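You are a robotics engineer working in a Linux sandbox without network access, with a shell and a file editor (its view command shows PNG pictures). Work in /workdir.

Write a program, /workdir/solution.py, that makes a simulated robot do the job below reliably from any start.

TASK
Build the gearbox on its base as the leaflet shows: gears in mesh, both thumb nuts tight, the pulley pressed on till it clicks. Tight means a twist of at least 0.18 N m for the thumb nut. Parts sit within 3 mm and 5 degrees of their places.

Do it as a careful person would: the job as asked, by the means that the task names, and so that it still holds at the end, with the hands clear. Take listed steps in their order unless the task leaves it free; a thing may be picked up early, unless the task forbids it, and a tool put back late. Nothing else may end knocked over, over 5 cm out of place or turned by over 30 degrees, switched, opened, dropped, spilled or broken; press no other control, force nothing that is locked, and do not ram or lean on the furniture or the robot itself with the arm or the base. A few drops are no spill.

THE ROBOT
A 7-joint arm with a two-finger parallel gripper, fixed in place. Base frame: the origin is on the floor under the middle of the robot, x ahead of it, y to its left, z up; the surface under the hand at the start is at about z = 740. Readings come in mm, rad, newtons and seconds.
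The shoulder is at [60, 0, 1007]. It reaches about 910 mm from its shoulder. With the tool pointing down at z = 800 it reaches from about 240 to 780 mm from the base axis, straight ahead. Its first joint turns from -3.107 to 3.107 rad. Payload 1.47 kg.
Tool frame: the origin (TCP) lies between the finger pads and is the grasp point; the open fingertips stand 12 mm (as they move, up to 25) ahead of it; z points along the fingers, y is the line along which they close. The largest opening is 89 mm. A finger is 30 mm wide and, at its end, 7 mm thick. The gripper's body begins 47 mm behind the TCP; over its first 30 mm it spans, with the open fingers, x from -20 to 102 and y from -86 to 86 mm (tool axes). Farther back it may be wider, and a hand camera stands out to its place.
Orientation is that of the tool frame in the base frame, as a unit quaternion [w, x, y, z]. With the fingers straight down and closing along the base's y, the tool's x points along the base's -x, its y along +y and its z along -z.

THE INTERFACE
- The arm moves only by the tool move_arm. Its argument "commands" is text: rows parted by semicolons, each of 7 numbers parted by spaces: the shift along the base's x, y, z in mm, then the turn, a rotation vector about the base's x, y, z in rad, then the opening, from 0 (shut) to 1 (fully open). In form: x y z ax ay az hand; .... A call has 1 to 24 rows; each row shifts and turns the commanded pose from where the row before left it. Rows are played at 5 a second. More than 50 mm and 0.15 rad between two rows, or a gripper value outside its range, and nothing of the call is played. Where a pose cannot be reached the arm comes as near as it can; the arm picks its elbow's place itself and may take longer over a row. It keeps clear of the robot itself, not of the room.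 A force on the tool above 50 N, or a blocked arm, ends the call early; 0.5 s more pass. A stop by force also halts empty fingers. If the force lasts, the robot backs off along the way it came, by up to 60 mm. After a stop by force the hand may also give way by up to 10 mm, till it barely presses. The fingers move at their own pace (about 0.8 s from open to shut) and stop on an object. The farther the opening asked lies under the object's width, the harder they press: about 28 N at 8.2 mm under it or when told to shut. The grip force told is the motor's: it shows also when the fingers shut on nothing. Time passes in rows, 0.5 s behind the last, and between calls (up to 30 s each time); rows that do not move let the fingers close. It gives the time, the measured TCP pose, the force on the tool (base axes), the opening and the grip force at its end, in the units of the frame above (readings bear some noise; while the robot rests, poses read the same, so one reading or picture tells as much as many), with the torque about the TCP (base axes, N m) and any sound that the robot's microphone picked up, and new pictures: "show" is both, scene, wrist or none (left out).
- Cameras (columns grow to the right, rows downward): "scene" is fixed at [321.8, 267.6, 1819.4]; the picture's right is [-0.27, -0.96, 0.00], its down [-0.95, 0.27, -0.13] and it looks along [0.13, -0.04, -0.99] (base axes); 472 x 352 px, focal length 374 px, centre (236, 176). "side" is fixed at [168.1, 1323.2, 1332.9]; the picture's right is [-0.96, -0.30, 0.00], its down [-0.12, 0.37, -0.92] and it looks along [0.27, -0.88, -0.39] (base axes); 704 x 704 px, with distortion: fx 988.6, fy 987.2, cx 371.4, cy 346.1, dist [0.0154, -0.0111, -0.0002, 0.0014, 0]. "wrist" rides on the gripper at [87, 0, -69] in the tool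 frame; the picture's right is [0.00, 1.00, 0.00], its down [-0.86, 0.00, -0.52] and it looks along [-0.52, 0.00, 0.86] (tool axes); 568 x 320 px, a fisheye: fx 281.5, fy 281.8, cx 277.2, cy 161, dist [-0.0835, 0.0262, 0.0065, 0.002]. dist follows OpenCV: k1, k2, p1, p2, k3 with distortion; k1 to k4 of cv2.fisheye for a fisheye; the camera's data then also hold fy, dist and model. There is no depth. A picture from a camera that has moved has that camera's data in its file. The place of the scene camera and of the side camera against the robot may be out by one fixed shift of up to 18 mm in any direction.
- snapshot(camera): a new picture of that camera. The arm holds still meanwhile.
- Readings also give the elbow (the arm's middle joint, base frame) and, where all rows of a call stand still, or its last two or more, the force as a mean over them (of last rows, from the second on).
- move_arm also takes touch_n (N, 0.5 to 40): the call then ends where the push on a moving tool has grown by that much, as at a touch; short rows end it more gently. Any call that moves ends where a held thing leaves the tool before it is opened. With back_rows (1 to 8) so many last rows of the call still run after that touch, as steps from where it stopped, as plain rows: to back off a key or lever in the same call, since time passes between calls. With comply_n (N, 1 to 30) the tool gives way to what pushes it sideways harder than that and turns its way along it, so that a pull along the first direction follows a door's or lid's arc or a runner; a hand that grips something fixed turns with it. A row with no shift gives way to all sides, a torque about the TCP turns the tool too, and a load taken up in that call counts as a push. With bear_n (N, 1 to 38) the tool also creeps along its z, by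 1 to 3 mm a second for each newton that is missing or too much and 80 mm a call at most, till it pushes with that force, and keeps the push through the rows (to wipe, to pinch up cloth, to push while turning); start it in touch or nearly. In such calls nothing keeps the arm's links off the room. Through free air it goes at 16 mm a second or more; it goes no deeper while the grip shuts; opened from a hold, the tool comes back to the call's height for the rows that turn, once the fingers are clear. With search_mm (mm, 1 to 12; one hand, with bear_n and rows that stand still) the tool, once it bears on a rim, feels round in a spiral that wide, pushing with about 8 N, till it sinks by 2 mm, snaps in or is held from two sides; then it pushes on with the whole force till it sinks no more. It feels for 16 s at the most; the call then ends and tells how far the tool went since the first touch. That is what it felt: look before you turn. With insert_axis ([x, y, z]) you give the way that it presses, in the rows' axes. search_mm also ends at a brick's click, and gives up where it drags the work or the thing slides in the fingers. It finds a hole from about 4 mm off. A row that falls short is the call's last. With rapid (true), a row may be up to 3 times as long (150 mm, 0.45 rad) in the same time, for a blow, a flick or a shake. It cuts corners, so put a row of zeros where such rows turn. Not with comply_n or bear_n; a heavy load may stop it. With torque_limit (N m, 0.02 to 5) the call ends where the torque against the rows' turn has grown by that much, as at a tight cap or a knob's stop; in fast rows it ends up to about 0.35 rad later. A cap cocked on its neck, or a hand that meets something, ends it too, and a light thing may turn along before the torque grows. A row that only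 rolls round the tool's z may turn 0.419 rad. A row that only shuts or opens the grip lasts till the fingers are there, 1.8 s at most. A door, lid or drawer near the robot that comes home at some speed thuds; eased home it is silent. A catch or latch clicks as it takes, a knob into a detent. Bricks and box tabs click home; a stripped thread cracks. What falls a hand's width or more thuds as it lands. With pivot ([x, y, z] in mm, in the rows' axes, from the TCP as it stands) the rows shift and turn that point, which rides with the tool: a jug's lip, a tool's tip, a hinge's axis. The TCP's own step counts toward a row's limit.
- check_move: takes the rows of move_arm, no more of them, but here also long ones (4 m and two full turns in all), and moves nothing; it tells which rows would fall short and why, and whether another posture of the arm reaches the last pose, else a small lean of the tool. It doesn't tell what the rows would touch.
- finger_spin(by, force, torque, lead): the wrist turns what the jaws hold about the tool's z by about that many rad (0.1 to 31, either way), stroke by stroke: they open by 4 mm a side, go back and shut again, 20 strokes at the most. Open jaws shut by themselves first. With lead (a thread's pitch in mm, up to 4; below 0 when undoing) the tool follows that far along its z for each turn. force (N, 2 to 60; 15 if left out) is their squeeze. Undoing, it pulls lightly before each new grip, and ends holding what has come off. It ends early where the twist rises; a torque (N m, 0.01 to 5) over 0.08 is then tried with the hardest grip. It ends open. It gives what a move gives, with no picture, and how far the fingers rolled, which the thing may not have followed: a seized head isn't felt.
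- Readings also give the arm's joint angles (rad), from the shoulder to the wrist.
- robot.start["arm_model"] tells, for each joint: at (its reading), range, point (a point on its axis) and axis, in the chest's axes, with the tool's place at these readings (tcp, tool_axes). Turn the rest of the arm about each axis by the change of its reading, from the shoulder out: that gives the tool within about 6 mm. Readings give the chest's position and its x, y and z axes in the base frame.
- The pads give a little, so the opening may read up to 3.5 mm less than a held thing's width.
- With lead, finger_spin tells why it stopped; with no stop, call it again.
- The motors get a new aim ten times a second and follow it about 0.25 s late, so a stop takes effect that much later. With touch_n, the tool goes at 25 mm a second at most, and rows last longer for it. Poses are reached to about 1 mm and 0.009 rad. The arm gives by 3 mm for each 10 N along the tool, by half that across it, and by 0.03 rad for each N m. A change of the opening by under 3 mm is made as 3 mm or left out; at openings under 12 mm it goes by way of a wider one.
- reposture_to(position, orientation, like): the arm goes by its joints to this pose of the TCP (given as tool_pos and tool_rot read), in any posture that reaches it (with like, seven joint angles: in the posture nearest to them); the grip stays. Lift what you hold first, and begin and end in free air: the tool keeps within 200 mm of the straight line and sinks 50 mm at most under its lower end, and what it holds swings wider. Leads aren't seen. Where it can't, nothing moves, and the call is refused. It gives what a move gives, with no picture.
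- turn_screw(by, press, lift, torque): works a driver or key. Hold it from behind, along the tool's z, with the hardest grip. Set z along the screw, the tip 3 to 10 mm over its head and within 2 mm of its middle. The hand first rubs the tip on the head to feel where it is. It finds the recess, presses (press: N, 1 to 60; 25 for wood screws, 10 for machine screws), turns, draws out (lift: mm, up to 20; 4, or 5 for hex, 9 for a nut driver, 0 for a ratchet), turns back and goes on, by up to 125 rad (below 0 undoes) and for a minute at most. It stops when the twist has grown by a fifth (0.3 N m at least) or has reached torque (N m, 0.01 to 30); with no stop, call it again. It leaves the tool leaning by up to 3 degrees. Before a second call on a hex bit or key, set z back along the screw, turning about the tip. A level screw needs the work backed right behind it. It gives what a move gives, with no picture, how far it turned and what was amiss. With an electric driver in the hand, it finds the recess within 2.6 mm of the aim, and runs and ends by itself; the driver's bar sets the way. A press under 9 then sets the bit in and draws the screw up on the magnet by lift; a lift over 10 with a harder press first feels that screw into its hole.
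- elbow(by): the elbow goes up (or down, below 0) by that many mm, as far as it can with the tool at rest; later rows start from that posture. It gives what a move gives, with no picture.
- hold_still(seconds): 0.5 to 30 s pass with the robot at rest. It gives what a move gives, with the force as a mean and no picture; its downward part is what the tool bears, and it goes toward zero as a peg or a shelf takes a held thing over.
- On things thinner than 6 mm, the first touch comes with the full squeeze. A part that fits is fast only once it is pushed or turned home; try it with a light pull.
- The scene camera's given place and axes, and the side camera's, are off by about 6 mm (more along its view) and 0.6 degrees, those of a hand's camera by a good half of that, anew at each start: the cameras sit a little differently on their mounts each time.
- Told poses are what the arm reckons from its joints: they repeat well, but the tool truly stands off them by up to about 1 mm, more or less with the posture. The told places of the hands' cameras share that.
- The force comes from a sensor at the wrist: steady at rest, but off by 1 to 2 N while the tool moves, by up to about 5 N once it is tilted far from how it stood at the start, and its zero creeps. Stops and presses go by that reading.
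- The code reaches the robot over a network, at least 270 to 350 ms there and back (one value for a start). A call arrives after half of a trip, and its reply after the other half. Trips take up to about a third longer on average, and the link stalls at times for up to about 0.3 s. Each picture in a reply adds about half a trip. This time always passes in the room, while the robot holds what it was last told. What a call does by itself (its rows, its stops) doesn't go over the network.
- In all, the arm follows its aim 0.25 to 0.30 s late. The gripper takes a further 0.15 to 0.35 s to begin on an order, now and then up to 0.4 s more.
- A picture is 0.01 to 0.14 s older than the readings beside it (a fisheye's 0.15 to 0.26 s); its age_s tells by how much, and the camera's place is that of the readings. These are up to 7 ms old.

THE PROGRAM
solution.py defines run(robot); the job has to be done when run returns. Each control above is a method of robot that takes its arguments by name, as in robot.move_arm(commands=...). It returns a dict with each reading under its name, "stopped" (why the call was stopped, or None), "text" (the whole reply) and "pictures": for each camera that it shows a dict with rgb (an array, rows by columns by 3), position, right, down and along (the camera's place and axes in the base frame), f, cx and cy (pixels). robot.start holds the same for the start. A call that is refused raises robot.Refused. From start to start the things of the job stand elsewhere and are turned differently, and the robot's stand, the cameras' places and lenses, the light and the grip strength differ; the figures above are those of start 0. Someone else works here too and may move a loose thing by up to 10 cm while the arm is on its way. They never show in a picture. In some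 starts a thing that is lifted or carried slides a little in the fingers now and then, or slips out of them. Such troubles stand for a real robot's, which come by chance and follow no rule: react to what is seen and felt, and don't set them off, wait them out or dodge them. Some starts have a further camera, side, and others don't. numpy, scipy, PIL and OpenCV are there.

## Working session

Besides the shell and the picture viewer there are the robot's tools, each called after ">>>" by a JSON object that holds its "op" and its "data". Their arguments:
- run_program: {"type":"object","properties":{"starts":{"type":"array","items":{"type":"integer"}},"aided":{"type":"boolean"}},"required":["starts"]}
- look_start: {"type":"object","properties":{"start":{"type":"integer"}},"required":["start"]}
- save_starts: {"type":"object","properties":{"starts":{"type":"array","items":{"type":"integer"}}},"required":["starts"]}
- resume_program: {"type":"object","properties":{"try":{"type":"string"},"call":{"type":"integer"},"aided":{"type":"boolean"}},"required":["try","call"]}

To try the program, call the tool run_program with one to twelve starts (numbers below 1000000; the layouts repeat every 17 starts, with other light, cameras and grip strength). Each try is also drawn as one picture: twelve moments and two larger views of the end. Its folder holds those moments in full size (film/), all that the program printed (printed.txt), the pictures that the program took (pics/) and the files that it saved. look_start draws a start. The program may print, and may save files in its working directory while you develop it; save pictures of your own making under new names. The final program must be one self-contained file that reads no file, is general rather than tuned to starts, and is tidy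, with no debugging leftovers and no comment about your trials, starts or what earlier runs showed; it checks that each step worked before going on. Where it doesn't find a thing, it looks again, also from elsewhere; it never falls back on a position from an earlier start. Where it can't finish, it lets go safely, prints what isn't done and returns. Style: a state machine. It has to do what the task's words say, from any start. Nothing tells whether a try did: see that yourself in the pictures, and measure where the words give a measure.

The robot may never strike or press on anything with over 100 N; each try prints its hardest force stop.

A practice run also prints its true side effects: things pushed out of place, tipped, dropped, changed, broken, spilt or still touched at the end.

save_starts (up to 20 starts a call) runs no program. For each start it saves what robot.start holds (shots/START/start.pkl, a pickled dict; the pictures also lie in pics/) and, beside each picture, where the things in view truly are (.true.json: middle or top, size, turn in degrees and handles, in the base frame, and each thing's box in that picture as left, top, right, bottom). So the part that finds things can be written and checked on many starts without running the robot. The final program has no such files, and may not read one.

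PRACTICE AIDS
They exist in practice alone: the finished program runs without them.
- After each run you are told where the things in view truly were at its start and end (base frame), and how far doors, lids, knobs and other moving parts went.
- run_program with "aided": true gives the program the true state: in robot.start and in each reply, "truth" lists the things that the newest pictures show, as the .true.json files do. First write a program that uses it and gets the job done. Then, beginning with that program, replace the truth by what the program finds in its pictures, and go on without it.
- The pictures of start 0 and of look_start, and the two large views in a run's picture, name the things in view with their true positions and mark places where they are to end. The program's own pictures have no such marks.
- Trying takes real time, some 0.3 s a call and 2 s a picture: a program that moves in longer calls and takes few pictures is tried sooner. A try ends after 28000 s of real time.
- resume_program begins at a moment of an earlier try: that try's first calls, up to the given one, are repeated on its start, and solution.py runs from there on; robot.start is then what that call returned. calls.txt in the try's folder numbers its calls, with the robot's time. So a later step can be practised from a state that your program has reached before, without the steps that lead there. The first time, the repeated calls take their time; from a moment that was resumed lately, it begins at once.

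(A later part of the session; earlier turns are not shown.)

>>> {"op": "run_program", "data": {"starts": [200,201,202,203,204,205,206,207,208,209], "aided": true}}

```text
start 200: the program ran to its end; ended at 1299 s after 343 calls; force stops 0; side effects: none; picture: runs/031_start200/film.png
truly, at the start (base frame, mm): flange bearing middle [494.0, 324.0, 757.0], turned 74.0 degrees; flange bearing middle [495.0, 404.0, 746.0], turned -23.0 degrees; flange bearing middle [460.0, 270.0, 757.0], turned -90.0 degrees; flange bearing middle [561.0, 295.0, 757.0], turned 178.0 degrees; flange bearing middle [460.0, 210.0, 757.0], turned -90.0 degrees; flange bearing middle [518.0, 210.0, 757.0], turned -90.0 degrees; pinion shaft middle [642.0, 330.0, 791.0], turned -90.0 degrees; plain shaft middle [642.0, 270.0, 787.0], turned -90.0 degrees; hex shaft middle [642.0, 210.0, 794.0], turned -90.0 degrees; double gear middle [478.0, -168.0, 763.0], turned -94.0 degrees; wide spacer middle [430.0, -372.0, 746.0], turned -8.0 degrees; output gear middle [690.0, -334.0, 752.0], turned -104.0 degrees; narrow spacer middle [634.0, -251.0, 757.0], turned -94.0 degrees; long standoff middle [641.0, -155.0, 775.0], turned -94.0 degrees; long standoff middle [633.0, -190.0, 775.0], turned -42.0 degrees; bearing plate middle [564.0, -222.0, 764.0], turned -94.0 degrees
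truly, at the end (base frame, mm): flange bearing middle [584.0, 20.0, 764.0], turned 71.0 degrees; flange bearing middle [585.0, 59.0, 764.0], turned -22.0 degrees; flange bearing middle [584.0, 20.0, 817.0], turned -91.0 degrees; flange bearing middle [584.0, -18.0, 764.0], turned 177.0 degrees; flange bearing middle [584.0, -18.0, 817.0], turned -91.0 degrees; flange bearing middle [585.0, 59.0, 817.0], turned -91.0 degrees; pinion shaft middle [585.0, 59.0, 797.0], turned -90.0 degrees; plain shaft middle [584.0, 20.0, 793.0], turned -89.0 degrees; hex shaft middle [584.0, -18.0, 800.0], turned -89.0 degrees; double gear middle [584.0, 20.0, 784.0], turned -78.0 degrees; wide spacer middle [584.0, -18.0, 778.0], turned 23.0 degrees; output gear middle [584.0, -18.0, 796.0], turned -28.0 degrees; narrow spacer middle [584.0, 20.0, 802.0], turned -84.0 degrees; long standoff middle [585.0, 101.0, 786.0], turned -95.0 degrees; long standoff middle [583.0, -60.0, 786.0], turned -41.0 degrees; bearing plate middle [584.0, 21.0, 813.0], turned -91.0 degrees
The gearbox is built.

start 201: the program ran to its end; ended at 1644 s after 375 calls; force stops 0; side effects: none; picture: runs/031_start201/film.png
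truly, at the start (base frame, mm): flange bearing middle [594.0, 352.0, 746.0], turned -135.0 degrees; flange bearing middle [457.0, 312.0, 757.0], turned 67.0 degrees; flange bearing middle [468.0, 252.0, 757.0], turned 129.0 degrees; flange bearing middle [518.0, 220.0, 757.0], turned -90.0 degrees; flange bearing middle [459.0, 183.0, 757.0], turned 149.0 degrees; flange bearing middle [533.0, 350.0, 746.0], turned 177.0 degrees; pinion shaft middle [532.0, 134.0, 790.0], turned -47.0 degrees; plain shaft middle [642.0, 220.0, 787.0], turned -90.0 degrees; hex shaft middle [642.0, 160.0, 794.0], turned -90.0 degrees; double gear middle [456.0, -205.0, 763.0], turned -97.0 degrees; wide spacer middle [700.0, -340.0, 746.0], turned 60.0 degrees; output gear middle [684.0, -423.0, 752.0], turned 30.0 degrees; narrow spacer middle [627.0, -307.0, 757.0], turned 169.0 degrees; long standoff middle [642.0, -184.0, 775.0], turned 102.0 degrees; long standoff middle [642.0, -256.0, 775.0], turned -90.0 degrees; bearing plate middle [570.0, -280.0, 764.0], turned -90.0 degrees
truly, at the end (base frame, mm): flange bearing middle [585.0, -30.0, 764.0], turned -135.0 degrees; flange bearing middle [585.0, -68.0, 764.0], turned 65.0 degrees; flange bearing middle [585.0, -30.0, 817.0], turned 128.0 degrees; flange bearing middle [585.0, 9.0, 817.0], turned -90.0 degrees; flange bearing middle [585.0, -68.0, 817.0], turned 150.0 degrees; flange bearing middle [585.0, 9.0, 764.0], turned 176.0 degrees; pinion shaft middle [585.0, 9.0, 797.0], turned -45.0 degrees; plain shaft middle [585.0, -30.0, 793.0], turned -90.0 degrees; hex shaft middle [585.0, -68.0, 800.0], turned 175.0 degrees; double gear middle [585.0, -30.0, 784.0], turned -84.0 degrees; output gear middle [585.0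, -68.0, 796.0], turned 115.0 degrees; narrow spacer middle [585.0, -30.0, 802.0], turned -99.0 degrees; long standoff middle [585.0, -110.0, 786.0], turned 101.0 degrees; long standoff middle [585.0, 50.0, 786.0], turned -80.0 degrees; bearing plate middle [585.0, -30.0, 813.0], turned -90.0 degrees; thumb nut middle [585.0, -110.0, 823.0], turned 81.0 degrees
The gearbox is built.

start 202: the program ran to its end; ended at 1245 s after 339 calls; force stops 0; side effects: none; picture: runs/031_start202/film.png
truly, at the start (base frame, mm): flange bearing middle [407.0, 350.0, 757.0], turned -7.0 degrees; flange bearing middle [425.0, 241.0, 757.0], turned -93.0 degrees; flange bearing middle [463.0, 338.0, 757.0], turned 96.0 degrees; flange bearing middle [420.0, 454.0, 746.0], turned -32.0 degrees; flange bearing middle [518.0, 242.0, 757.0], turned 60.0 degrees; flange bearing middle [468.0, 260.0, 757.0], turned -90.0 degrees; pinion shaft middle [484.0, 429.0, 779.0], turned 133.0 degrees; plain shaft middle [592.0, 320.0, 787.0], turned -90.0 degrees; hex shaft middle [592.0, 260.0, 794.0], turned -90.0 degrees; double gear middle [437.0, -120.0, 763.0], turned -85.0 degrees; wide spacer middle [397.0, -239.0, 757.0], turned 130.0 degrees; output gear middle [645.0, -289.0, 752.0], turned 151.0 degrees; narrow spacer middle [604.0, -179.0, 757.0], turned -85.0 degrees; long standoff middle [596.0, -83.0, 775.0], turned -85.0 degrees; long standoff middle [600.0, -131.0, 775.0], turned -85.0 degrees; bearing plate middle [530.0, -161.0, 764.0], turned -85.0 degrees
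truly, at the end (base frame, mm): flange bearing middle [534.0, 109.0, 817.0], turned -7.0 degrees; flange bearing middle [535.0, 32.0, 817.0], turned -94.0 degrees; flange bearing middle [534.0, 109.0, 764.0], turned 96.0 degrees; flange bearing middle [534.0, 70.0, 764.0], turned -52.0 degrees; flange bearing middle [535.0, 32.0, 764.0], turned 58.0 degrees; flange bearing middle [534.0, 70.0, 817.0], turned -60.0 degrees; pinion shaft middle [534.0, 109.0, 797.0], turned 134.0 degrees; plain shaft middle [534.0, 70.0, 793.0], turned -90.0 degrees; hex shaft middle [535.0, 32.0, 800.0], turned -118.0 degrees; double gear middle [534.0, 70.0, 784.0], turned -85.0 degrees; wide spacer middle [534.0, 32.0, 778.0], turned 121.0 degrees; output gear middle [535.0, 32.0, 796.0], turned 118.0 degrees; narrow spacer middle [534.0, 70.0, 802.0], turned -86.0 degrees; long standoff middle [534.0, -10.0, 786.0], turned -85.0 degrees; long standoff middle [534.0, 150.0, 786.0], turned -85.0 degrees; bearing plate middle [534.0, 70.0, 813.0], turned -90.0 degrees
The gearbox is built.

start 203: the program ran to its end; ended at 1344 s after 355 calls; force stops 0; side effects: none; picture: runs/031_start203/film.png
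truly, at the start (base frame, mm): flange bearing middle [500.0, 228.0, 757.0], turned 149.0 degrees; flange bearing middle [418.0, 280.0, 757.0], turned -90.0 degrees; flange bearing middle [366.0, 254.0, 757.0], turned -7.0 degrees; flange bearing middle [414.0, 203.0, 757.0], turned -173.0 degrees; flange bearing middle [360.0, 160.0, 757.0], turned -90.0 degrees; flange bearing middle [460.0, 289.0, 757.0], turned -88.0 degrees; pinion shaft middle [463.0, 331.0, 779.0], turned 1.0 degrees; plain shaft middle [542.0, 220.0, 787.0], turned -90.0 degrees; hex shaft middle [542.0, 160.0, 794.0], turned -90.0 degrees; double gear middle [369.0, -246.0, 763.0], turned -47.0 degrees; wide spacer middle [584.0, -340.0, 749.0], turned -89.0 degrees; output gear middle [466.0, -436.0, 752.0], turned -146.0 degrees; narrow spacer middle [543.0, -224.0, 757.0], turned -39.0 degrees; long standoff middle [524.0, -188.0, 775.0], turned 150.0 degrees; long standoff middle [542.0, -256.0, 775.0], turned -90.0 degrees; bearing plate middle [470.0, -280.0, 764.0], turned -90.0 degrees
truly, at the end (base frame, mm): flange bearing middle [484.0, -29.0, 817.0], turned -131.0 degrees; flange bearing middle [484.0, 9.0, 764.0], turned -40.0 degrees; flange bearing middle [484.0, 9.0, 817.0], turned -7.0 degrees; flange bearing middle [484.0, -68.0, 764.0], turned -172.0 degrees; flange bearing middle [484.0, -68.0, 817.0], turned -38.0 degrees; flange bearing middle [484.0, -29.0, 764.0], turned -87.0 degrees; pinion shaft middle [484.0, 9.0, 797.0], turned 1.0 degrees; plain shaft middle [484.0, -29.0, 793.0], turned -90.0 degrees; hex shaft middle [484.0, -68.0, 800.0], turned -145.0 degrees; double gear middle [484.0, -29.0, 784.0], turned -22.0 degrees; wide spacer middle [484.0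, -68.0, 778.0], turned -65.0 degrees; output gear middle [484.0, -68.0, 796.0], turned -148.0 degrees; narrow spacer middle [484.0, -29.0, 802.0], turned -39.0 degrees; long standoff middle [484.0, -110.0, 786.0], turned -29.0 degrees; long standoff middle [484.0, 50.0, 786.0], turned -80.0 degrees; bearing plate middle [484.0, -29.0, 813.0], turned -90.0 degrees
The gearbox is built.

start 204: the program ran to its end; ended at 1363 s after 335 calls; force stops 0; side effects: none; picture: runs/031_start204/film.png
truly, at the start (base frame, mm): flange bearing middle [472.0, 514.0, 757.0], turned -117.0 degrees; flange bearing middle [589.0, 372.0, 757.0], turned 156.0 degrees; flange bearing middle [590.0, 325.0, 757.0], turned 95.0 degrees; flange bearing middle [518.0, 420.0, 757.0], turned -90.0 degrees; flange bearing middle [460.0, 360.0, 757.0], turned -90.0 degrees; flange bearing middle [523.0, 548.0, 746.0], turned 2.0 degrees; pinion shaft middle [630.0, 550.0, 779.0], turned 170.0 degrees; plain shaft middle [642.0, 420.0, 787.0], turned -90.0 degrees; hex shaft middle [642.0, 360.0, 794.0], turned -90.0 degrees; double gear middle [459.0, 29.0, 761.0], turned -127.0 degrees; wide spacer middle [463.0, -211.0, 746.0], turned -157.0 degrees; output gear middle [708.0, -188.0, 752.0], turned 51.0 degrees; narrow spacer middle [477.0, -113.0, 757.0], turned 69.0 degrees; long standoff middle [521.0, 48.0, 747.0], turned -180.0 degrees; long standoff middle [642.0, -56.0, 775.0], turned -90.0 degrees; bearing plate middle [570.0, -80.0, 764.0], turned -90.0 degrees
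truly, at the end (base frame, mm): flange bearing middle [584.0, 170.0, 764.0], turned -117.0 degrees; flange bearing middle [584.0, 170.0, 817.0], turned 157.0 degrees; flange bearing middle [584.0, 132.0, 764.0], turned 114.0 degrees; flange bearing middle [584.0, 209.0, 764.0], turned -91.0 degrees; flange bearing middle [584.0, 209.0, 817.0], turned -90.0 degrees; flange bearing middle [584.0, 132.0, 817.0], turned 11.0 degrees; pinion shaft middle [584.0, 209.0, 797.0], turned -140.0 degrees; plain shaft middle [584.0, 171.0, 793.0], turned -58.0 degrees; hex shaft middle [584.0, 132.0, 800.0], turned 140.0 degrees; double gear middle [585.0, 171.0, 784.0], turned -120.0 degrees; wide spacer middle [584.0, 132.0, 778.0], turned 85.0 degrees; output gear middle [584.0, 132.0, 796.0], turned 19.0 degrees; narrow spacer middle [584.0, 170.0, 802.0], turned 72.0 degrees; long standoff middle [584.0, 90.0, 786.0], turned -10.0 degrees; long standoff middle [584.0, 250.0, 786.0], turned -90.0 degrees; bearing plate middle [584.0, 170.0, 813.0], turned -90.0 degrees
The gearbox is built.

start 205: the program ran to its end; ended at 1299 s after 353 calls; force stops 0; side effects: none; picture: runs/031_start205/film.png
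truly, at the start (base frame, mm): flange bearing middle [510.0, 380.0, 757.0], turned -90.0 degrees; flange bearing middle [642.0, 454.0, 746.0], turned 112.0 degrees; flange bearing middle [523.0, 308.0, 757.0], turned -155.0 degrees; flange bearing middle [568.0, 320.0, 757.0], turned -90.0 degrees; flange bearing middle [510.0, 260.0, 757.0], turned -90.0 degrees; flange bearing middle [581.0, 225.0, 757.0], turned 36.0 degrees; pinion shaft middle [701.0, 443.0, 779.0], turned 146.0 degrees; plain shaft middle [692.0, 320.0, 787.0], turned -90.0 degrees; hex shaft middle [692.0, 260.0, 794.0], turned -90.0 degrees; double gear middle [530.0, -132.0, 763.0], turned -90.0 degrees; wide spacer middle [642.0, -318.0, 746.0], turned -140.0 degrees; output gear middle [547.0, -243.0, 763.0], turned 86.0 degrees; narrow spacer middle [692.0, -204.0, 757.0], turned -90.0 degrees; long standoff middle [692.0, -108.0, 775.0], turned -90.0 degrees; long standoff middle [692.0, -156.0, 775.0], turned -90.0 degrees; bearing plate middle [620.0, -180.0, 764.0], turned -90.0 degrees
truly, at the end (base frame, mm): flange bearing middle [634.0, 31.0, 764.0], turned -90.0 degrees; flange bearing middle [634.0, 32.0, 817.0], turned 142.0 degrees; flange bearing middle [634.0, 109.0, 817.0], turned -156.0 degrees; flange bearing middle [634.0, 70.0, 764.0], turned -50.0 degrees; flange bearing middle [634.0, 70.0, 817.0], turned -13.0 degrees; flange bearing middle [634.0, 109.0, 764.0], turned 37.0 degrees; pinion shaft middle [634.0, 109.0, 797.0], turned -164.0 degrees; plain shaft middle [634.0, 70.0, 793.0], turned -71.0 degrees; hex shaft middle [635.0, 32.0, 800.0], turned -118.0 degrees; double gear middle [634.0, 70.0, 784.0], turned -85.0 degrees; wide spacer middle [635.0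, 31.0, 778.0], turned -157.0 degrees; output gear middle [634.0, 31.0, 796.0], turned 61.0 degrees; narrow spacer middle [634.0, 70.0, 802.0], turned -90.0 degrees; long standoff middle [634.0, 150.0, 786.0], turned -78.0 degrees; long standoff middle [634.0, -10.0, 786.0], turned -80.0 degrees; bearing plate middle [634.0, 70.0, 813.0], turned -90.0 degrees
The gearbox is built.

start 206: the program ran to its end; ended at 1286 s after 332 calls; force stops 0; side effects: none; picture: runs/031_start206/film.png
truly, at the start (base frame, mm): flange bearing middle [701.0, 454.0, 746.0], turned -91.0 degrees; flange bearing middle [619.0, 446.0, 746.0], turned 178.0 degrees; flange bearing middle [510.0, 320.0, 757.0], turned -90.0 degrees; flange bearing middle [568.0, 320.0, 757.0], turned -90.0 degrees; flange bearing middle [510.0, 260.0, 757.0], turned -90.0 degrees; flange bearing middle [568.0, 260.0, 757.0], turned -90.0 degrees; pinion shaft middle [649.0, 321.0, 790.0], turned -76.0 degrees; plain shaft middle [692.0, 320.0, 787.0], turned -90.0 degrees; hex shaft middle [692.0, 260.0, 794.0], turned -90.0 degrees; double gear middle [512.0, -90.0, 763.0], turned -118.0 degrees; wide spacer middle [454.0, -229.0, 746.0], turned -140.0 degrees; output gear middle [755.0, -228.0, 752.0], turned 77.0 degrees; narrow spacer middle [692.0, -204.0, 757.0], turned -90.0 degrees; long standoff middle [692.0, -108.0, 775.0], turned -90.0 degrees; long standoff middle [564.0, -149.0, 775.0], turned 115.0 degrees; bearing plate middle [620.0, -180.0, 764.0], turned -90.0 degrees
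truly, at the end (base frame, mm): flange bearing middle [635.0, 32.0, 817.0], turned -41.0 degrees; flange bearing middle [634.0, 70.0, 817.0], turned -172.0 degrees; flange bearing middle [635.0, 109.0, 817.0], turned -91.0 degrees; flange bearing middle [635.0, 70.0, 764.0], turned -90.0 degrees; flange bearing middle [635.0, 32.0, 764.0], turned -94.0 degrees; flange bearing middle [635.0, 109.0, 764.0], turned -90.0 degrees; pinion shaft middle [635.0, 109.0, 797.0], turned -16.0 degrees; plain shaft middle [635.0, 70.0, 793.0], turned -72.0 degrees; hex shaft middle [635.0, 32.0, 800.0], turned 160.0 degrees; double gear middle [634.0, 70.0, 784.0], turned -113.0 degrees; wide spacer middle [634.0, 32.0, 778.0], turned -167.0 degrees; output gear middle [635.0, 32.0, 796.0], turned 157.0 degrees; narrow spacer middle [634.0, 71.0, 802.0], turned -92.0 degrees; long standoff middle [634.0, -9.0, 786.0], turned -90.0 degrees; long standoff middle [635.0, 151.0, 786.0], turned -175.0 degrees; bearing plate middle [635.0, 71.0, 813.0], turned -90.0 degrees
The gearbox is built.

start 207: the program ran to its end; ended at 1448 s after 331 calls; force stops 0; side effects: none; picture: runs/031_start207/film.png
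truly, at the start (base frame, mm): flange bearing middle [509.0, 469.0, 757.0], turned -67.0 degrees; flange bearing middle [530.0, 355.0, 757.0], turned -139.0 degrees; flange bearing middle [506.0, 419.0, 757.0], turned 10.0 degrees; flange bearing middle [589.0, 352.0, 757.0], turned 2.0 degrees; flange bearing middle [615.0, 278.0, 757.0], turned -59.0 degrees; flange bearing middle [562.0, 481.0, 751.0], turned 83.0 degrees; pinion shaft middle [563.0, 294.0, 790.0], turned -177.0 degrees; plain shaft middle [692.0, 370.0, 787.0], turned -90.0 degrees; hex shaft middle [692.0, 310.0, 794.0], turned -90.0 degrees; double gear middle [533.0, -43.0, 763.0], turned -50.0 degrees; wide spacer middle [603.0, -256.0, 746.0], turned -31.0 degrees; output gear middle [523.0, -208.0, 763.0], turned 85.0 degrees; narrow spacer middle [563.0, -115.0, 757.0], turned 110.0 degrees; long standoff middle [673.0, -31.0, 775.0], turned -58.0 degrees; long standoff middle [692.0, -106.0, 775.0], turned -90.0 degrees; bearing plate middle [620.0, -130.0, 764.0], turned -90.0 degrees
truly, at the end (base frame, mm): flange bearing middle [634.0, 120.0, 764.0], turned -67.0 degrees; flange bearing middle [634.0, 82.0, 764.0], turned -141.0 degrees; flange bearing middle [634.0, 120.0, 817.0], turned 10.0 degrees; flange bearing middle [634.0, 159.0, 817.0], turned 32.0 degrees; flange bearing middle [634.0, 159.0, 764.0], turned -88.0 degrees; flange bearing middle [634.0, 82.0, 817.0], turned 105.0 degrees; pinion shaft middle [634.0, 159.0, 797.0], turned -176.0 degrees; plain shaft middle [634.0, 120.0, 793.0], turned -31.0 degrees; hex shaft middle [634.0, 82.0, 800.0], turned -116.0 degrees; double gear middle [634.0, 120.0, 784.0], turned -65.0 degrees; wide spacer middle [634.0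, 82.0, 778.0], turned -63.0 degrees; output gear middle [634.0, 82.0, 796.0], turned 64.0 degrees; narrow spacer middle [634.0, 120.0, 802.0], turned 170.0 degrees; long standoff middle [634.0, 200.0, 786.0], turned 32.0 degrees; long standoff middle [634.0, 40.0, 786.0], turned -60.0 degrees; bearing plate middle [634.0, 120.0, 813.0], turned -90.0 degrees
The gearbox is built.

start 208: the program ran to its end; ended at 1412 s after 361 calls; force stops 0; side effects: none; picture: runs/031_start208/film.png
truly, at the start (base frame, mm): flange bearing middle [482.0, 550.0, 746.0], turned 29.0 degrees; flange bearing middle [539.0, 537.0, 746.0], turned -43.0 degrees; flange bearing middle [652.0, 550.0, 746.0], turned -106.0 degrees; flange bearing middle [518.0, 420.0, 757.0], turned -90.0 degrees; flange bearing middle [456.0, 434.0, 757.0], turned -33.0 degrees; flange bearing middle [581.0, 354.0, 757.0], turned -134.0 degrees; pinion shaft middle [642.0, 480.0, 791.0], turned -90.0 degrees; plain shaft middle [642.0, 420.0, 787.0], turned -90.0 degrees; hex shaft middle [642.0, 360.0, 794.0], turned -90.0 degrees; double gear middle [480.0, -32.0, 763.0], turned -90.0 degrees; wide spacer middle [629.0, -204.0, 746.0], turned -41.0 degrees; output gear middle [466.0, -210.0, 752.0], turned 26.0 degrees; narrow spacer middle [642.0, -104.0, 757.0], turned -90.0 degrees; long standoff middle [642.0, -8.0, 775.0], turned -90.0 degrees; long standoff middle [456.0, 51.0, 747.0], turned 1.0 degrees; bearing plate middle [570.0, -80.0, 764.0], turned -90.0 degrees
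truly, at the end (base frame, mm): flange bearing middle [585.0, 209.0, 817.0], turned 29.0 degrees; flange bearing middle [585.0, 170.0, 817.0], turned -43.0 degrees; flange bearing middle [585.0, 132.0, 817.0], turned -77.0 degrees; flange bearing middle [585.0, 209.0, 764.0], turned -89.0 degrees; flange bearing middle [585.0, 170.0, 764.0], turned -31.0 degrees; flange bearing middle [585.0, 132.0, 764.0], turned -99.0 degrees; pinion shaft middle [585.0, 209.0, 797.0], turned -70.0 degrees; plain shaft middle [585.0, 170.0, 793.0], turned -60.0 degrees; hex shaft middle [585.0, 132.0, 800.0], turned -54.0 degrees; double gear middle [585.0, 170.0, 784.0], turned -86.0 degrees; wide spacer middle [585.0, 132.0, 778.0], turned -5.0 degrees; output gear middle [585.0, 132.0, 796.0], turned 4.0 degrees; narrow spacer middle [585.0, 170.0, 802.0], turned -90.0 degrees; long standoff middle [585.0, 250.0, 786.0], turned -90.0 degrees; long standoff middle [584.0, 90.0, 786.0], turned -147.0 degrees; bearing plate middle [585.0, 170.0, 813.0], turned -90.0 degrees
The gearbox is built.

start 209: the program ran to its end; ended at 1391 s after 391 calls; force stops 0; side effects: none; picture: runs/031_start209/film.png
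truly, at the start (base frame, mm): flange bearing middle [599.0, 399.0, 757.0], turned -15.0 degrees; flange bearing middle [534.0, 415.0, 757.0], turned -79.0 degrees; flange bearing middle [465.0, 351.0, 757.0], turned -85.0 degrees; flange bearing middle [523.0, 356.0, 757.0], turned -85.0 degrees; flange bearing middle [470.0, 291.0, 757.0], turned -85.0 degrees; flange bearing middle [528.0, 296.0, 757.0], turned -85.0 degrees; pinion shaft middle [482.0, 403.0, 790.0], turned 130.0 degrees; plain shaft middle [647.0, 366.0, 787.0], turned -85.0 degrees; hex shaft middle [652.0, 306.0, 794.0], turned -85.0 degrees; double gear middle [471.0, -31.0, 763.0], turned 61.0 degrees; wide spacer middle [569.0, -284.0, 746.0], turned -61.0 degrees; output gear middle [490.0, -226.0, 763.0], turned -141.0 degrees; narrow spacer middle [619.0, -148.0, 757.0], turned 169.0 degrees; long standoff middle [504.0, -147.0, 775.0], turned 25.0 degrees; long standoff middle [639.0, -5.0, 747.0], turned -6.0 degrees; bearing plate middle [570.0, -130.0, 764.0], turned -90.0 degrees
truly, at the end (base frame, mm): flange bearing middle [584.0, 158.0, 764.0], turned 64.0 degrees; flange bearing middle [585.0, 159.0, 817.0], turned -80.0 degrees; flange bearing middle [585.0, 120.0, 817.0], turned -85.0 degrees; flange bearing middle [585.0, 81.0, 764.0], turned -34.0 degrees; flange bearing middle [585.0, 82.0, 817.0], turned -86.0 degrees; flange bearing middle [585.0, 120.0, 764.0], turned -85.0 degrees; pinion shaft middle [584.0, 158.0, 797.0], turned 132.0 degrees; plain shaft middle [585.0, 120.0, 793.0], turned -82.0 degrees; hex shaft middle [585.0, 82.0, 800.0], turned -169.0 degrees; double gear middle [585.0, 120.0, 784.0], turned 57.0 degrees; wide spacer middle [585.0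, 82.0, 778.0], turned -137.0 degrees; output gear middle [585.0, 82.0, 796.0], turned -170.0 degrees; narrow spacer middle [585.0, 120.0, 802.0], turned -101.0 degrees; long standoff middle [584.0, 200.0, 786.0], turned 25.0 degrees; long standoff middle [585.0, 40.0, 786.0], turned 172.0 degrees; bearing plate middle [585.0, 120.0, 813.0], turned -90.0 degrees
The gearbox is built.
```

```bash
cd /workdir; python3 dev/odd.py 31 | grep -v " hop \| press \| mesh " | cut -c1-200 | head -90
```

```text
== 031_start200
#15 0 survey ->CHOOSE missing [] cpu20
#66 2 insert ->HOP h -1.6/-5.0 F[-0.1 -0.7 0.6] off[-0.1 -0.2 0. ] stops 3
#81 3 insert ->RELEAS h -3.5/-4.0 F[0.1 -0.1 0.5] off[-0.3 -0.3 0. ] stops 3
#95 4 insert ->HOP h 5.1/-4.0 F[-0.3 -0.3 0.1] off[-0. -0.2 0. ] stops 3
#171 10 align ->INSERT dbase [-0. 1.5 0. ]/0.82 [-0. 0.1 0.8]-0/0.32 [-0. -1. 2.6]-0/0.13 |true [-0.6 -0.4 -0.5] T1
#188 12 measure ->APPROA bearing plate [-21.6 -242.7 0.9] T1 s0.85 c1.5 w56 sl0 h86 t1 o66.0 True |true [-0.5 0.7 0.8] T0
#244 16 spin ->VERIFY +++10.996:851.4:the twist at the wrist rose to the torqu
#261 16 tighten ->ADVANC 0.01 0.01 0.04 0.16 0.21 0.21 0.18 0.17 0.18 0.19 0.21 0.19 0.2 0.01 0.01 0.01
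#288 17 spin ->VERIFY +++6.58:851.4:the twist at the wrist rose to the torqu
#305 17 tighten ->ADVANC 0.01 0.02 0.01 0.14 0.19 0.21 0.17 0.18 0.15 0.16 0.21 0.22 0.22 0.02 0.01 0.01
END 343 calls [] 0 left
== 031_start201
#15 0 survey ->CHOOSE missing [] cpu19
#62 2 carry EXC Dropped() stopped in row 4: the held thing left the tool; the commanded pose is now the measured one [0. -0.1 -0.6] 0.0
#63 2 recover ->SEARCH last [-113.3 297.9 24.4]
#67 2 search ->CHOOSE missing []
#166 9 align ->INSERT dheld [-1.1 0. 6. ] dbase [0.2 -0.3 0. ]/0.83 turn 6.3 [0.4 -0.4 -1.8]0/0.29 [-1. 0. 6.]0/0.68 |true [0.2 0.2 0.1] T0
#218 13 carry EXC Dropped() stopped in row 4: the held thing left the tool; the commanded pose is now the measured one [0.3 0.3 -0.3] 0.0
#219 13 recover ->SEARCH last [-51.7 201.3 25.9]
#223 13 search ->CHOOSE missing []
#276 16 spin ->VERIFY ++++11.118:851.4:the twist at the wrist rose to the torqu
#297 16 tighten ->ADVANC -0.01 -0.01 -0.04 0.22 0.24 -0.01 -0.01 -0.01
#316 17 spin ->VERIFY +++++12.566:850.5:
#341 17 tighten ->ADVANC -0.01 -0.01 -0.01 0.01 0.12 0.22 0.2 -0.01 -0.01 -0.01
#358 18 insert ->HOP h 78.4/64.2 F[0.1 -0.4 0.9] off[-0. -0.2 0. ] stops 3
END 375 calls [] 0 left
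== 031_start202
#15 0 survey ->CHOOSE missing [] cpu18
#221 16 grasp ->SEARCH opening 88.9 F[-0.6 -0.7 0.3]
#226 16 search ->CHOOSE missing []
#244 16 spin ->VERIFY +++0.454:852.2:the twist at the wrist rose to the torqu
#261 16 tighten ->ADVANC 0.0 0.01 0.02 0.19 0.23 0.19 0.15 0.19 0.21 0.22 0.2 0.25 0.0 0.0 0.0
#287 17 spin ->VERIFY +++4.398:851.5:the twist at the wrist rose to the torqu
#304 17 tighten ->ADVANC -0.01 0.0 -0.01 0.14 0.12 0.13 0.19 0.19 0.17 0.21 0.23 0.16 0.15 -0.01 -0.01 0.0
END 339 calls [] 0 left
== 031_start203
#15 0 survey ->CHOOSE missing [] wide spac:0.74T90 cpu21
#71 2 align ->INSERT dheld [0. -0. 2.1] dbase [-0.1 -0.2 0. ]/0.85 [0. -0.1 1.1]0/0.37 [0. -0.3 2.1]0/0.78 |true [-0.4 0.1 -0.1] T0
#108 6 measure ->APPROA wide spacer [99.7 -310.3 -13.1] T90 s0.70 c11.9 w18 sl105 h1 t15 o28.0 False |true [0.1 -0.1 0. ] T90 cpu4
#115 6 carry ->SET_DO
#116 6 set_down ->CHOOSE
#201 12 measure ->APPROA bearing plate [-14.3 -249.9 1.8] T1 s0.90 c1.7 w56 sl0 h-90 t1 o66.0 True |true [-0. -0.5 0.1] T0
#264 16 spin ->VERIFY +++0.471:852.0:the twist at the wrist rose to the torqu
#281 16 tighten ->ADVANC 0.0 0.01 0.0 0.19 0.23 0.24 0.0 0.01 0.01
#302 17 spin ->VERIFY +++0.942:852.5:the twist at the wrist rose to the torqu
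#319 17 tighten ->ADVANC 0.01 0.01 0.01 0.15 0.19 0.22 0.19 0.18 0.21 0.18 0.2 0.21 0.24 0.01 0.02 0.01
END 355 calls [] 0 left
== 031_start204
#15 0 survey ->CHOOSE missing [] double ge:0.86T21 hex shaft:0.55 stan:0.82T90 cpu32
#114 7 measure ->APPROA double gear [-126.2 -141.7 -1.1] T21 s0.81 c1.3 w28 sl0 h91 t21 o38.0 True |true [0.3 0.9 -0. ] T21
#168 11 measure ->APPROA standoff [-64.1 -123.3 -15.1] T90 s0.84 c9.1 w14 sl45 h90 t45 o24.0 True |true [0.5 1. 0. ] T90 cpu8
#181 11 verify ->INSPEC z 14.3 s0.23 views 0 |true [0.3 0.4 -0.1] T180
#181 11 inspect ->ADVANC z -1.0 s0.61 views 3 |true [0.2 -0.2 -0.1] T180
#184 12 measure ->APPROA bearing plate [-15. -250.3 1.5] T1 s0.84 c1.5 w56 sl0 h90 t1 o66.0 True |true [0.1 0.2 0.4] T0
#240 16 spin ->VERIFY +++8.535:851.1: 0.471:852.1:the twist at the wrist rose to the torqu
#260 16 tighten ->ADVANC 0.01 0.01 0.04 0.19 0.2 0.16 0.16 0.19 0.21 0.19 0.23 0.22 0.18 0.01 0.01 0.01
#287 17 spin ->VERIFY +++5.794:852.8:the twist at the wrist rose to the torqu
#304 17 tighten ->ADVANC 0.01 0.01 -0.02 0.16 0.18 0.21 0.19 0.24 0.24 0.01 0.01 0.01
END 335 calls [] 0 left
== 031_start205
#15 0 survey ->CHOOSE missing [] thumb nut:0.61T52 cpu19
#39 0 carry EXC Dropped() stopped in row 12: the held thing left the tool; the commanded pose is now the measured one [-0.5 -0.1 0.2] 0.0
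#40 0 recover ->INSPEC last [0.3 38.5 38.6]
#44 0 inspect ->ADVANC z -0.1 s0.82 views 3 |true [0.6 -0.3 0.6] T0
#109 6 align ->INSERT dbase [0.1 -0.1 0. ]/0.78 [0. -0.5 -2.2]-0/0.49 [-0. 0.4 2.4]-0/0.19 |true [0. -0.9 3.1] T1
#204 14 carry EXC Dropped() stopped in row 10: the held thing left the tool; the commanded pose is now the measured one [-0.5 -0.6 -0.5] 0.0
#205 14 recover ->SEARCH last [-17.7 26.1 95.7]
#209 14 search ->SURVEY missing ['bearing']
#214 14 survey ->CHOOSE missing []
#268 16 spin ->VERIFY +++0.192:851.6:the twist at the wrist rose to the torqu
#285 16 tighten ->ADVANC 0.02 0.02 0.02 0.21 0.25 0.29 0.02 0.02 0.02
#294 17 measure ->APPROA thumb nut [-86. 358.2 -10. ] T51 s0.65 c5.5 w28.2 sl30 h83 t22 o38.2 True cpu4
#302 17 align ->INSERT dheld [-0.1 -0.1 1.8] dbase [0.2 -0.2 0. ]/0.83 [-0.2 -0.3 1.8]-0/0.71 [-0.2 -0.3 1.8]-0/0.70
#306 17 spin ->VERIFY +++0.192:851.9:the twist at the wrist rose to the torqu
#323 17 tighten ->ADVANC 0.02 0.03 0.06 0.22 0.22 0.3 0.28 0.02 0.02 0.02
END 353 calls [] 0 left
== 031_start206
#15 0 survey ->CHOOSE missing [] pulley:0.75T36 cpu21
#51 1 insert ->RELEAS h -5.1/-5.0 F[2.8 -1.4 0.9] off[-0.1 -0.6 0. ] stops 3
#238 16 spin ->VERIFY +++4.573:851.6:the twist at the wrist rose to the torqu
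#255 16 tighten ->ADVANC -0.01 -0.01 0.0 0.16 0.23 0.19 0.13 0.14 0.1 0.12 0.17 0.17 0.21 -0.01 -0.02 -0.02
#282 17 spin ->VERIFY +++1.134:852.0:the twist at the wrist rose to the torqu
#299 17 tighten ->ADVANC -0.01 -0.01 -0.05 0.13 0.16 0.15 0.21 0.21 -0.01 -0.03 -0.02
#310 18 measure ->APPROA pulley [-88.3 142.6 -6.9] T35 s0.76 c2.3 w32 sl10 h88 t25 o42.0 True
END 332 calls [] 0 left
== 031_start207
#15 0 survey ->CHOOSE missing [] be:0.66T40 thumb nut:0.61T59 cpu21
#173 12 measure ->APPROA bearing plate [-15.1 -250. 1.9] T1 s0.88 c1.5 w56 sl0 h90 t1 o66.0 True |true [0. -0.1 0.1] T0
#207 15 measure ->APPROA bearing [-73.5 360.4 -11.3] T36 s0.72 c4.8 w28 sl30 h73 t12 o38.0 True |true [0.6 0.2 0.3] T36
```

```bash
cd /workdir; python3 dev/odd.py 31 | grep -v " hop \| press \| mesh \|spin \|survey" | cut -c1-200 | tail -28; ls runs/031_start209
```

```text
#48 1 approach ->MEASUR shift [0. 0. 0.] 0.20/T13/z749.1 0.24/T0/z751.0
#51 1 measure ->SEARCH bearing [-129. 263.4 -4.5] T0 s0.59 c1.9 w28 sl0 h90 t0 o38.0 True
#53 1 search ->CHOOSE missing []
#95 3 verify ->ADVANC z 1.5 s0.32 views 0 |true [0.1 0.6 -0. ] T0
#201 11 measure ->APPROA standoff [-129.5 -119. -15. ] T90 s0.84 c9.3 w14 sl135 h90 t45 o24.0 True |true [0.7 0.2 0. ] T90 cpu11
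#216 11 verify ->INSPEC z 14.6 s0.31 views 0 |true [0.4 0.6 -0. ] T180
#216 11 inspect ->ADVANC z -0.5 s0.58 views 3 |true [0. 0.1 -0. ] T180 cpu4
#221 12 measure ->APPROA bearing plate [-15.6 -250.4 1.6] T1 s0.77 c1.5 w56 sl0 h90 t1 o66.0 True |true [0.3 0.5 0.3] T0
#296 16 tighten ->ADVANC 0.01 0.01 0.08 0.16 0.22 0.25 0.26 0.01 0.0 0.01
#334 17 tighten ->ADVANC 0.01 0.01 0.01 0.23 0.26 0.01 0.0 0.01
END 361 calls [] 0 left
== 031_start209
#60 2 approach ->MEASUR shift [0. 0. 0.] 0.27/T14/z749.1 0.29/T0/z751.0
#63 2 measure ->SEARCH bearing [-61.6 236.1 -4.8] T0 s0.70 c1.9 w28 sl0 h90 t0 o38.0 True
#65 2 search ->CHOOSE missing []
#182 11 measure ->APPROA standoff [51.6 -125.8 -15.3] T90 s0.82 c8.8 w14 sl45 h84 t45 o24.0 True |true [0.2 -0. 0. ] T90 cpu7
#191 11 insert ->HOP h 61.3/0.0 F[-0.3 -0.2 0.9] off[-0.1 0. 0. ] stops 3
#194 11 insert ->RELEAS h -0.1/0.0 F[-5.4 -2.8 2.1] off[-0.2 1.3 0. ] stops 3
#209 12 insert ->RELEAS h 49.7/48.0 F[-6.2 -1.1 6. ] off[-1.8 0. 0. ] stops 4
#214 12 release ->INSPEC
#217 12 inspect ->ADVANC z -0.0 s0.65 views 3 |true [-0.7 -0.8 -0.3] T0
#255 16 measure ->APPROA thumb nut [-88.4 343.2 -11.2] T49 s0.65 c4.5 w28.2 sl30 h96 t19 o38.2 True cpu3
#263 16 align ->INSERT dheld [-0.1 -0. 1.7] dbase [1.3 -0.3 0. ]/0.73 [-0.2 -0.2 1.7]-0/0.56 [-0.2 -0.2 1.7]-0/0.56
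#284 16 tighten ->ADVANC -0.02 -0.02 -0.04 0.06 0.15 0.02 0.16 0.14 0.19 0.16 0.1 0.09 0.13 -0.02 -0.03 -0.01 0.08 0.13 0.11 0.15 0.17 0.16 0.18 0.15 0.11 0.13 -0.03 -0.02 -0.03
#313 17 measure ->APPROA thumb nut [16.7 351.8 -9.8] T51 s0.63 c7.3 w28.2 sl45 h82 t16 o34.2 True cpu5
#321 17 align ->INSERT dbase [-1.4 -0.5 0. ]/0.74 [-0. 0.1 0.2]0/0.61 [-0.1 -0. 0.2]0/0.58
#342 17 tighten ->ADVANC -0.02 -0.01 -0.05 0.12 0.13 0.15 0.16 0.16 0.18 0.11 0.15 0.17 0.14 -0.01 -0.02 -0.04 0.06 0.17 0.13 0.17 0.2 0.19 0.17 0.14 0.13 0.15 -0.02 -0.02 -0.02
END 391 calls [] 0 left
calls.txt
film
film.png
log.pkl
pics
printed.txt
snap.pkl
solution.py
trace.txt
```

```bash
cd /workdir/dev
export OMP_NUM_THREADS=1; cat > t1.py <<'E'
import pickle,glob,numpy as np
out=[]
for d in sorted(glob.glob('/workdir/runs/0*_start*')):
    n=int(d.split('/')[-1][:3])
    if n not in (17,18,24,25,26,31): continue
    L=pickle.load(open(d+'/log.pkl','rb'));S=pickle.load(open(d+'/snap.pkl','rb'));o=[];F=0
    for k,s in enumerate(S[:-1]):
        if s['name']=='tighten':
            R=L[s['n']:S[k+1]['n']];z=[r['torque'][2] for r in R if r['finger_force']<3];t=[r['torque'][2]-np.median(z) for r in R if r['finger_force']>3]
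            F=np.median([r['finger_force'] for r in R if r['finger_force']>3]);o.append(f'{np.round(sorted(t)[-3:],3)} n{len(t)} sd{np.std(z):.3f}')
    if o: out.append((F,d.split('/')[-1],o))
for x in sorted(out): print(*x)
E
python3 t1.py
```

```text
21.9 031_start200 ['[0.2 0.2 0.2] n11 sd0.000', '[0.2  0.21 0.21] n11 sd0.005']
22.9 026_start163 ['[0.19 0.2  0.23] n11 sd0.008', '[0.2 0.2 0.2] n11 sd0.005']
22.9 026_start173 ['[0.2  0.22 0.22] n6 sd0.004', '[0.19 0.21 0.21] n16 sd0.003']
22.95 031_start209 ['[0.19 0.2  0.21] n22 sd0.005', '[0.2  0.21 0.22] n22 sd0.005']
23.7 031_start206 ['[0.2  0.22 0.24] n11 sd0.005', '[0.17 0.22 0.22] n6 sd0.008']
23.9 018_start8 ['[0.19 0.2  0.2 ] n11 sd0.004', '[0.2  0.23 0.24] n18 sd0.003']
24.6 025_start151 ['[0.19 0.22 0.26] n7 sd0.004', '[0.18 0.21 0.22] n5 sd0.008']
25.85 025_start111 ['[0.03 0.27 0.28] n3 sd0.006', '[0.21 0.23 0.25] n8 sd0.004']
25.9 031_start203 ['[0.18 0.22 0.23] n4 sd0.005', '[0.2  0.21 0.23] n11 sd0.004']
26.0 024_start107 ['[0.21 0.21 0.21] n11 sd0.007', '[0.18 0.2  0.21] n11 sd0.000']
27.6 026_start170 ['[0.2  0.21 0.23] n10 sd0.004', '[0.18 0.22 0.23] n11 sd0.005']
27.6 031_start201 ['[-0.03  0.23  0.25] n3 sd0.000', '[0.13 0.21 0.23] n4 sd0.000']
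27.6 031_start208 ['[0.21 0.24 0.25] n5 sd0.004', '[0.   0.22 0.25] n3 sd0.004']
27.7 031_start205 ['[0.19 0.23 0.27] n4 sd0.000', '[0.2  0.26 0.28] n5 sd0.004']
27.75 018_start39 ['[0.19 0.21 0.23] n11 sd0.006', '[0.18 0.22 0.22] n4 sd0.004']
27.8 018_start10 ['[-0.01  0.22  0.25] n3 sd0.000', '[0.21 0.23 0.24] n6 sd0.004']
27.8 024_start155 ['[0.17 0.21 0.26] n4 sd0.007', '[0.2  0.22 0.25] n5 sd0.004']
27.8 025_start103 ['[0.19 0.21 0.22] n7 sd0.005', '[0.21 0.22 0.22] n4 sd0.000']
27.8 025_start133 ['[0.19 0.21 0.24] n13 sd0.011', '[0.17 0.2  0.22] n11 sd0.005']
27.8 031_start202 ['[0.22 0.23 0.25] n10 sd0.004', '[0.2  0.22 0.24] n11 sd0.005']
27.85 026_start169 ['[0.21 0.28 0.28] n4 sd0.007', '[0.21 0.23 0.26] n6 sd0.004']
27.9 018_start34 ['[0.21 0.23 0.24] n20 sd0.006', '[0.21 0.21 0.22] n17 sd0.007']
27.9 026_start160 ['[0.21 0.23 0.24] n7 sd0.005', '[0.21 0.22 0.23] n7 sd0.006']
27.9 026_start176 ['[0.21 0.25 0.26] n5 sd0.005', '[0.19 0.24 0.25] n5 sd0.005']
27.9 031_start204 ['[0.2  0.21 0.22] n11 sd0.000', '[0.2  0.23 0.23] n7 sd0.000']
27.95 024_start130 ['[0.17 0.21 0.21] n11 sd0.005', '[0.2  0.24 0.24] n10 sd0.005']
27.95 026_start161 ['[0.19 0.21 0.23] n6 sd0.005', '[0.19 0.22 0.23] n18 sd0.005']
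28.0 024_start141 ['[0.19 0.23 0.25] n6 sd0.004', '[0.16 0.25 0.25] n5 sd0.004']
28.0 025_start106 ['[0.19 0.21 0.21] n11 sd0.007', '[0.19 0.23 0.23] n6 sd0.006']
28.0 031_start207 ['[0.18 0.21 0.21] n11 sd0.007', '[0.21 0.23 0.24] n4 sd0.004']
28.1 017_start3 ['[0.2  0.23 0.25] n7 sd0.004', '[0.18 0.22 0.22] n9 sd0.005']
28.2 025_start115 ['[0.19 0.23 0.26] n4 sd0.005', '[0.21 0.23 0.25] n4 sd0.000']
28.2 026_start165 ['[0.21 0.23 0.24] n5 sd0.007', '[-0.03  0.27  0.27] n3 sd0.004']
```

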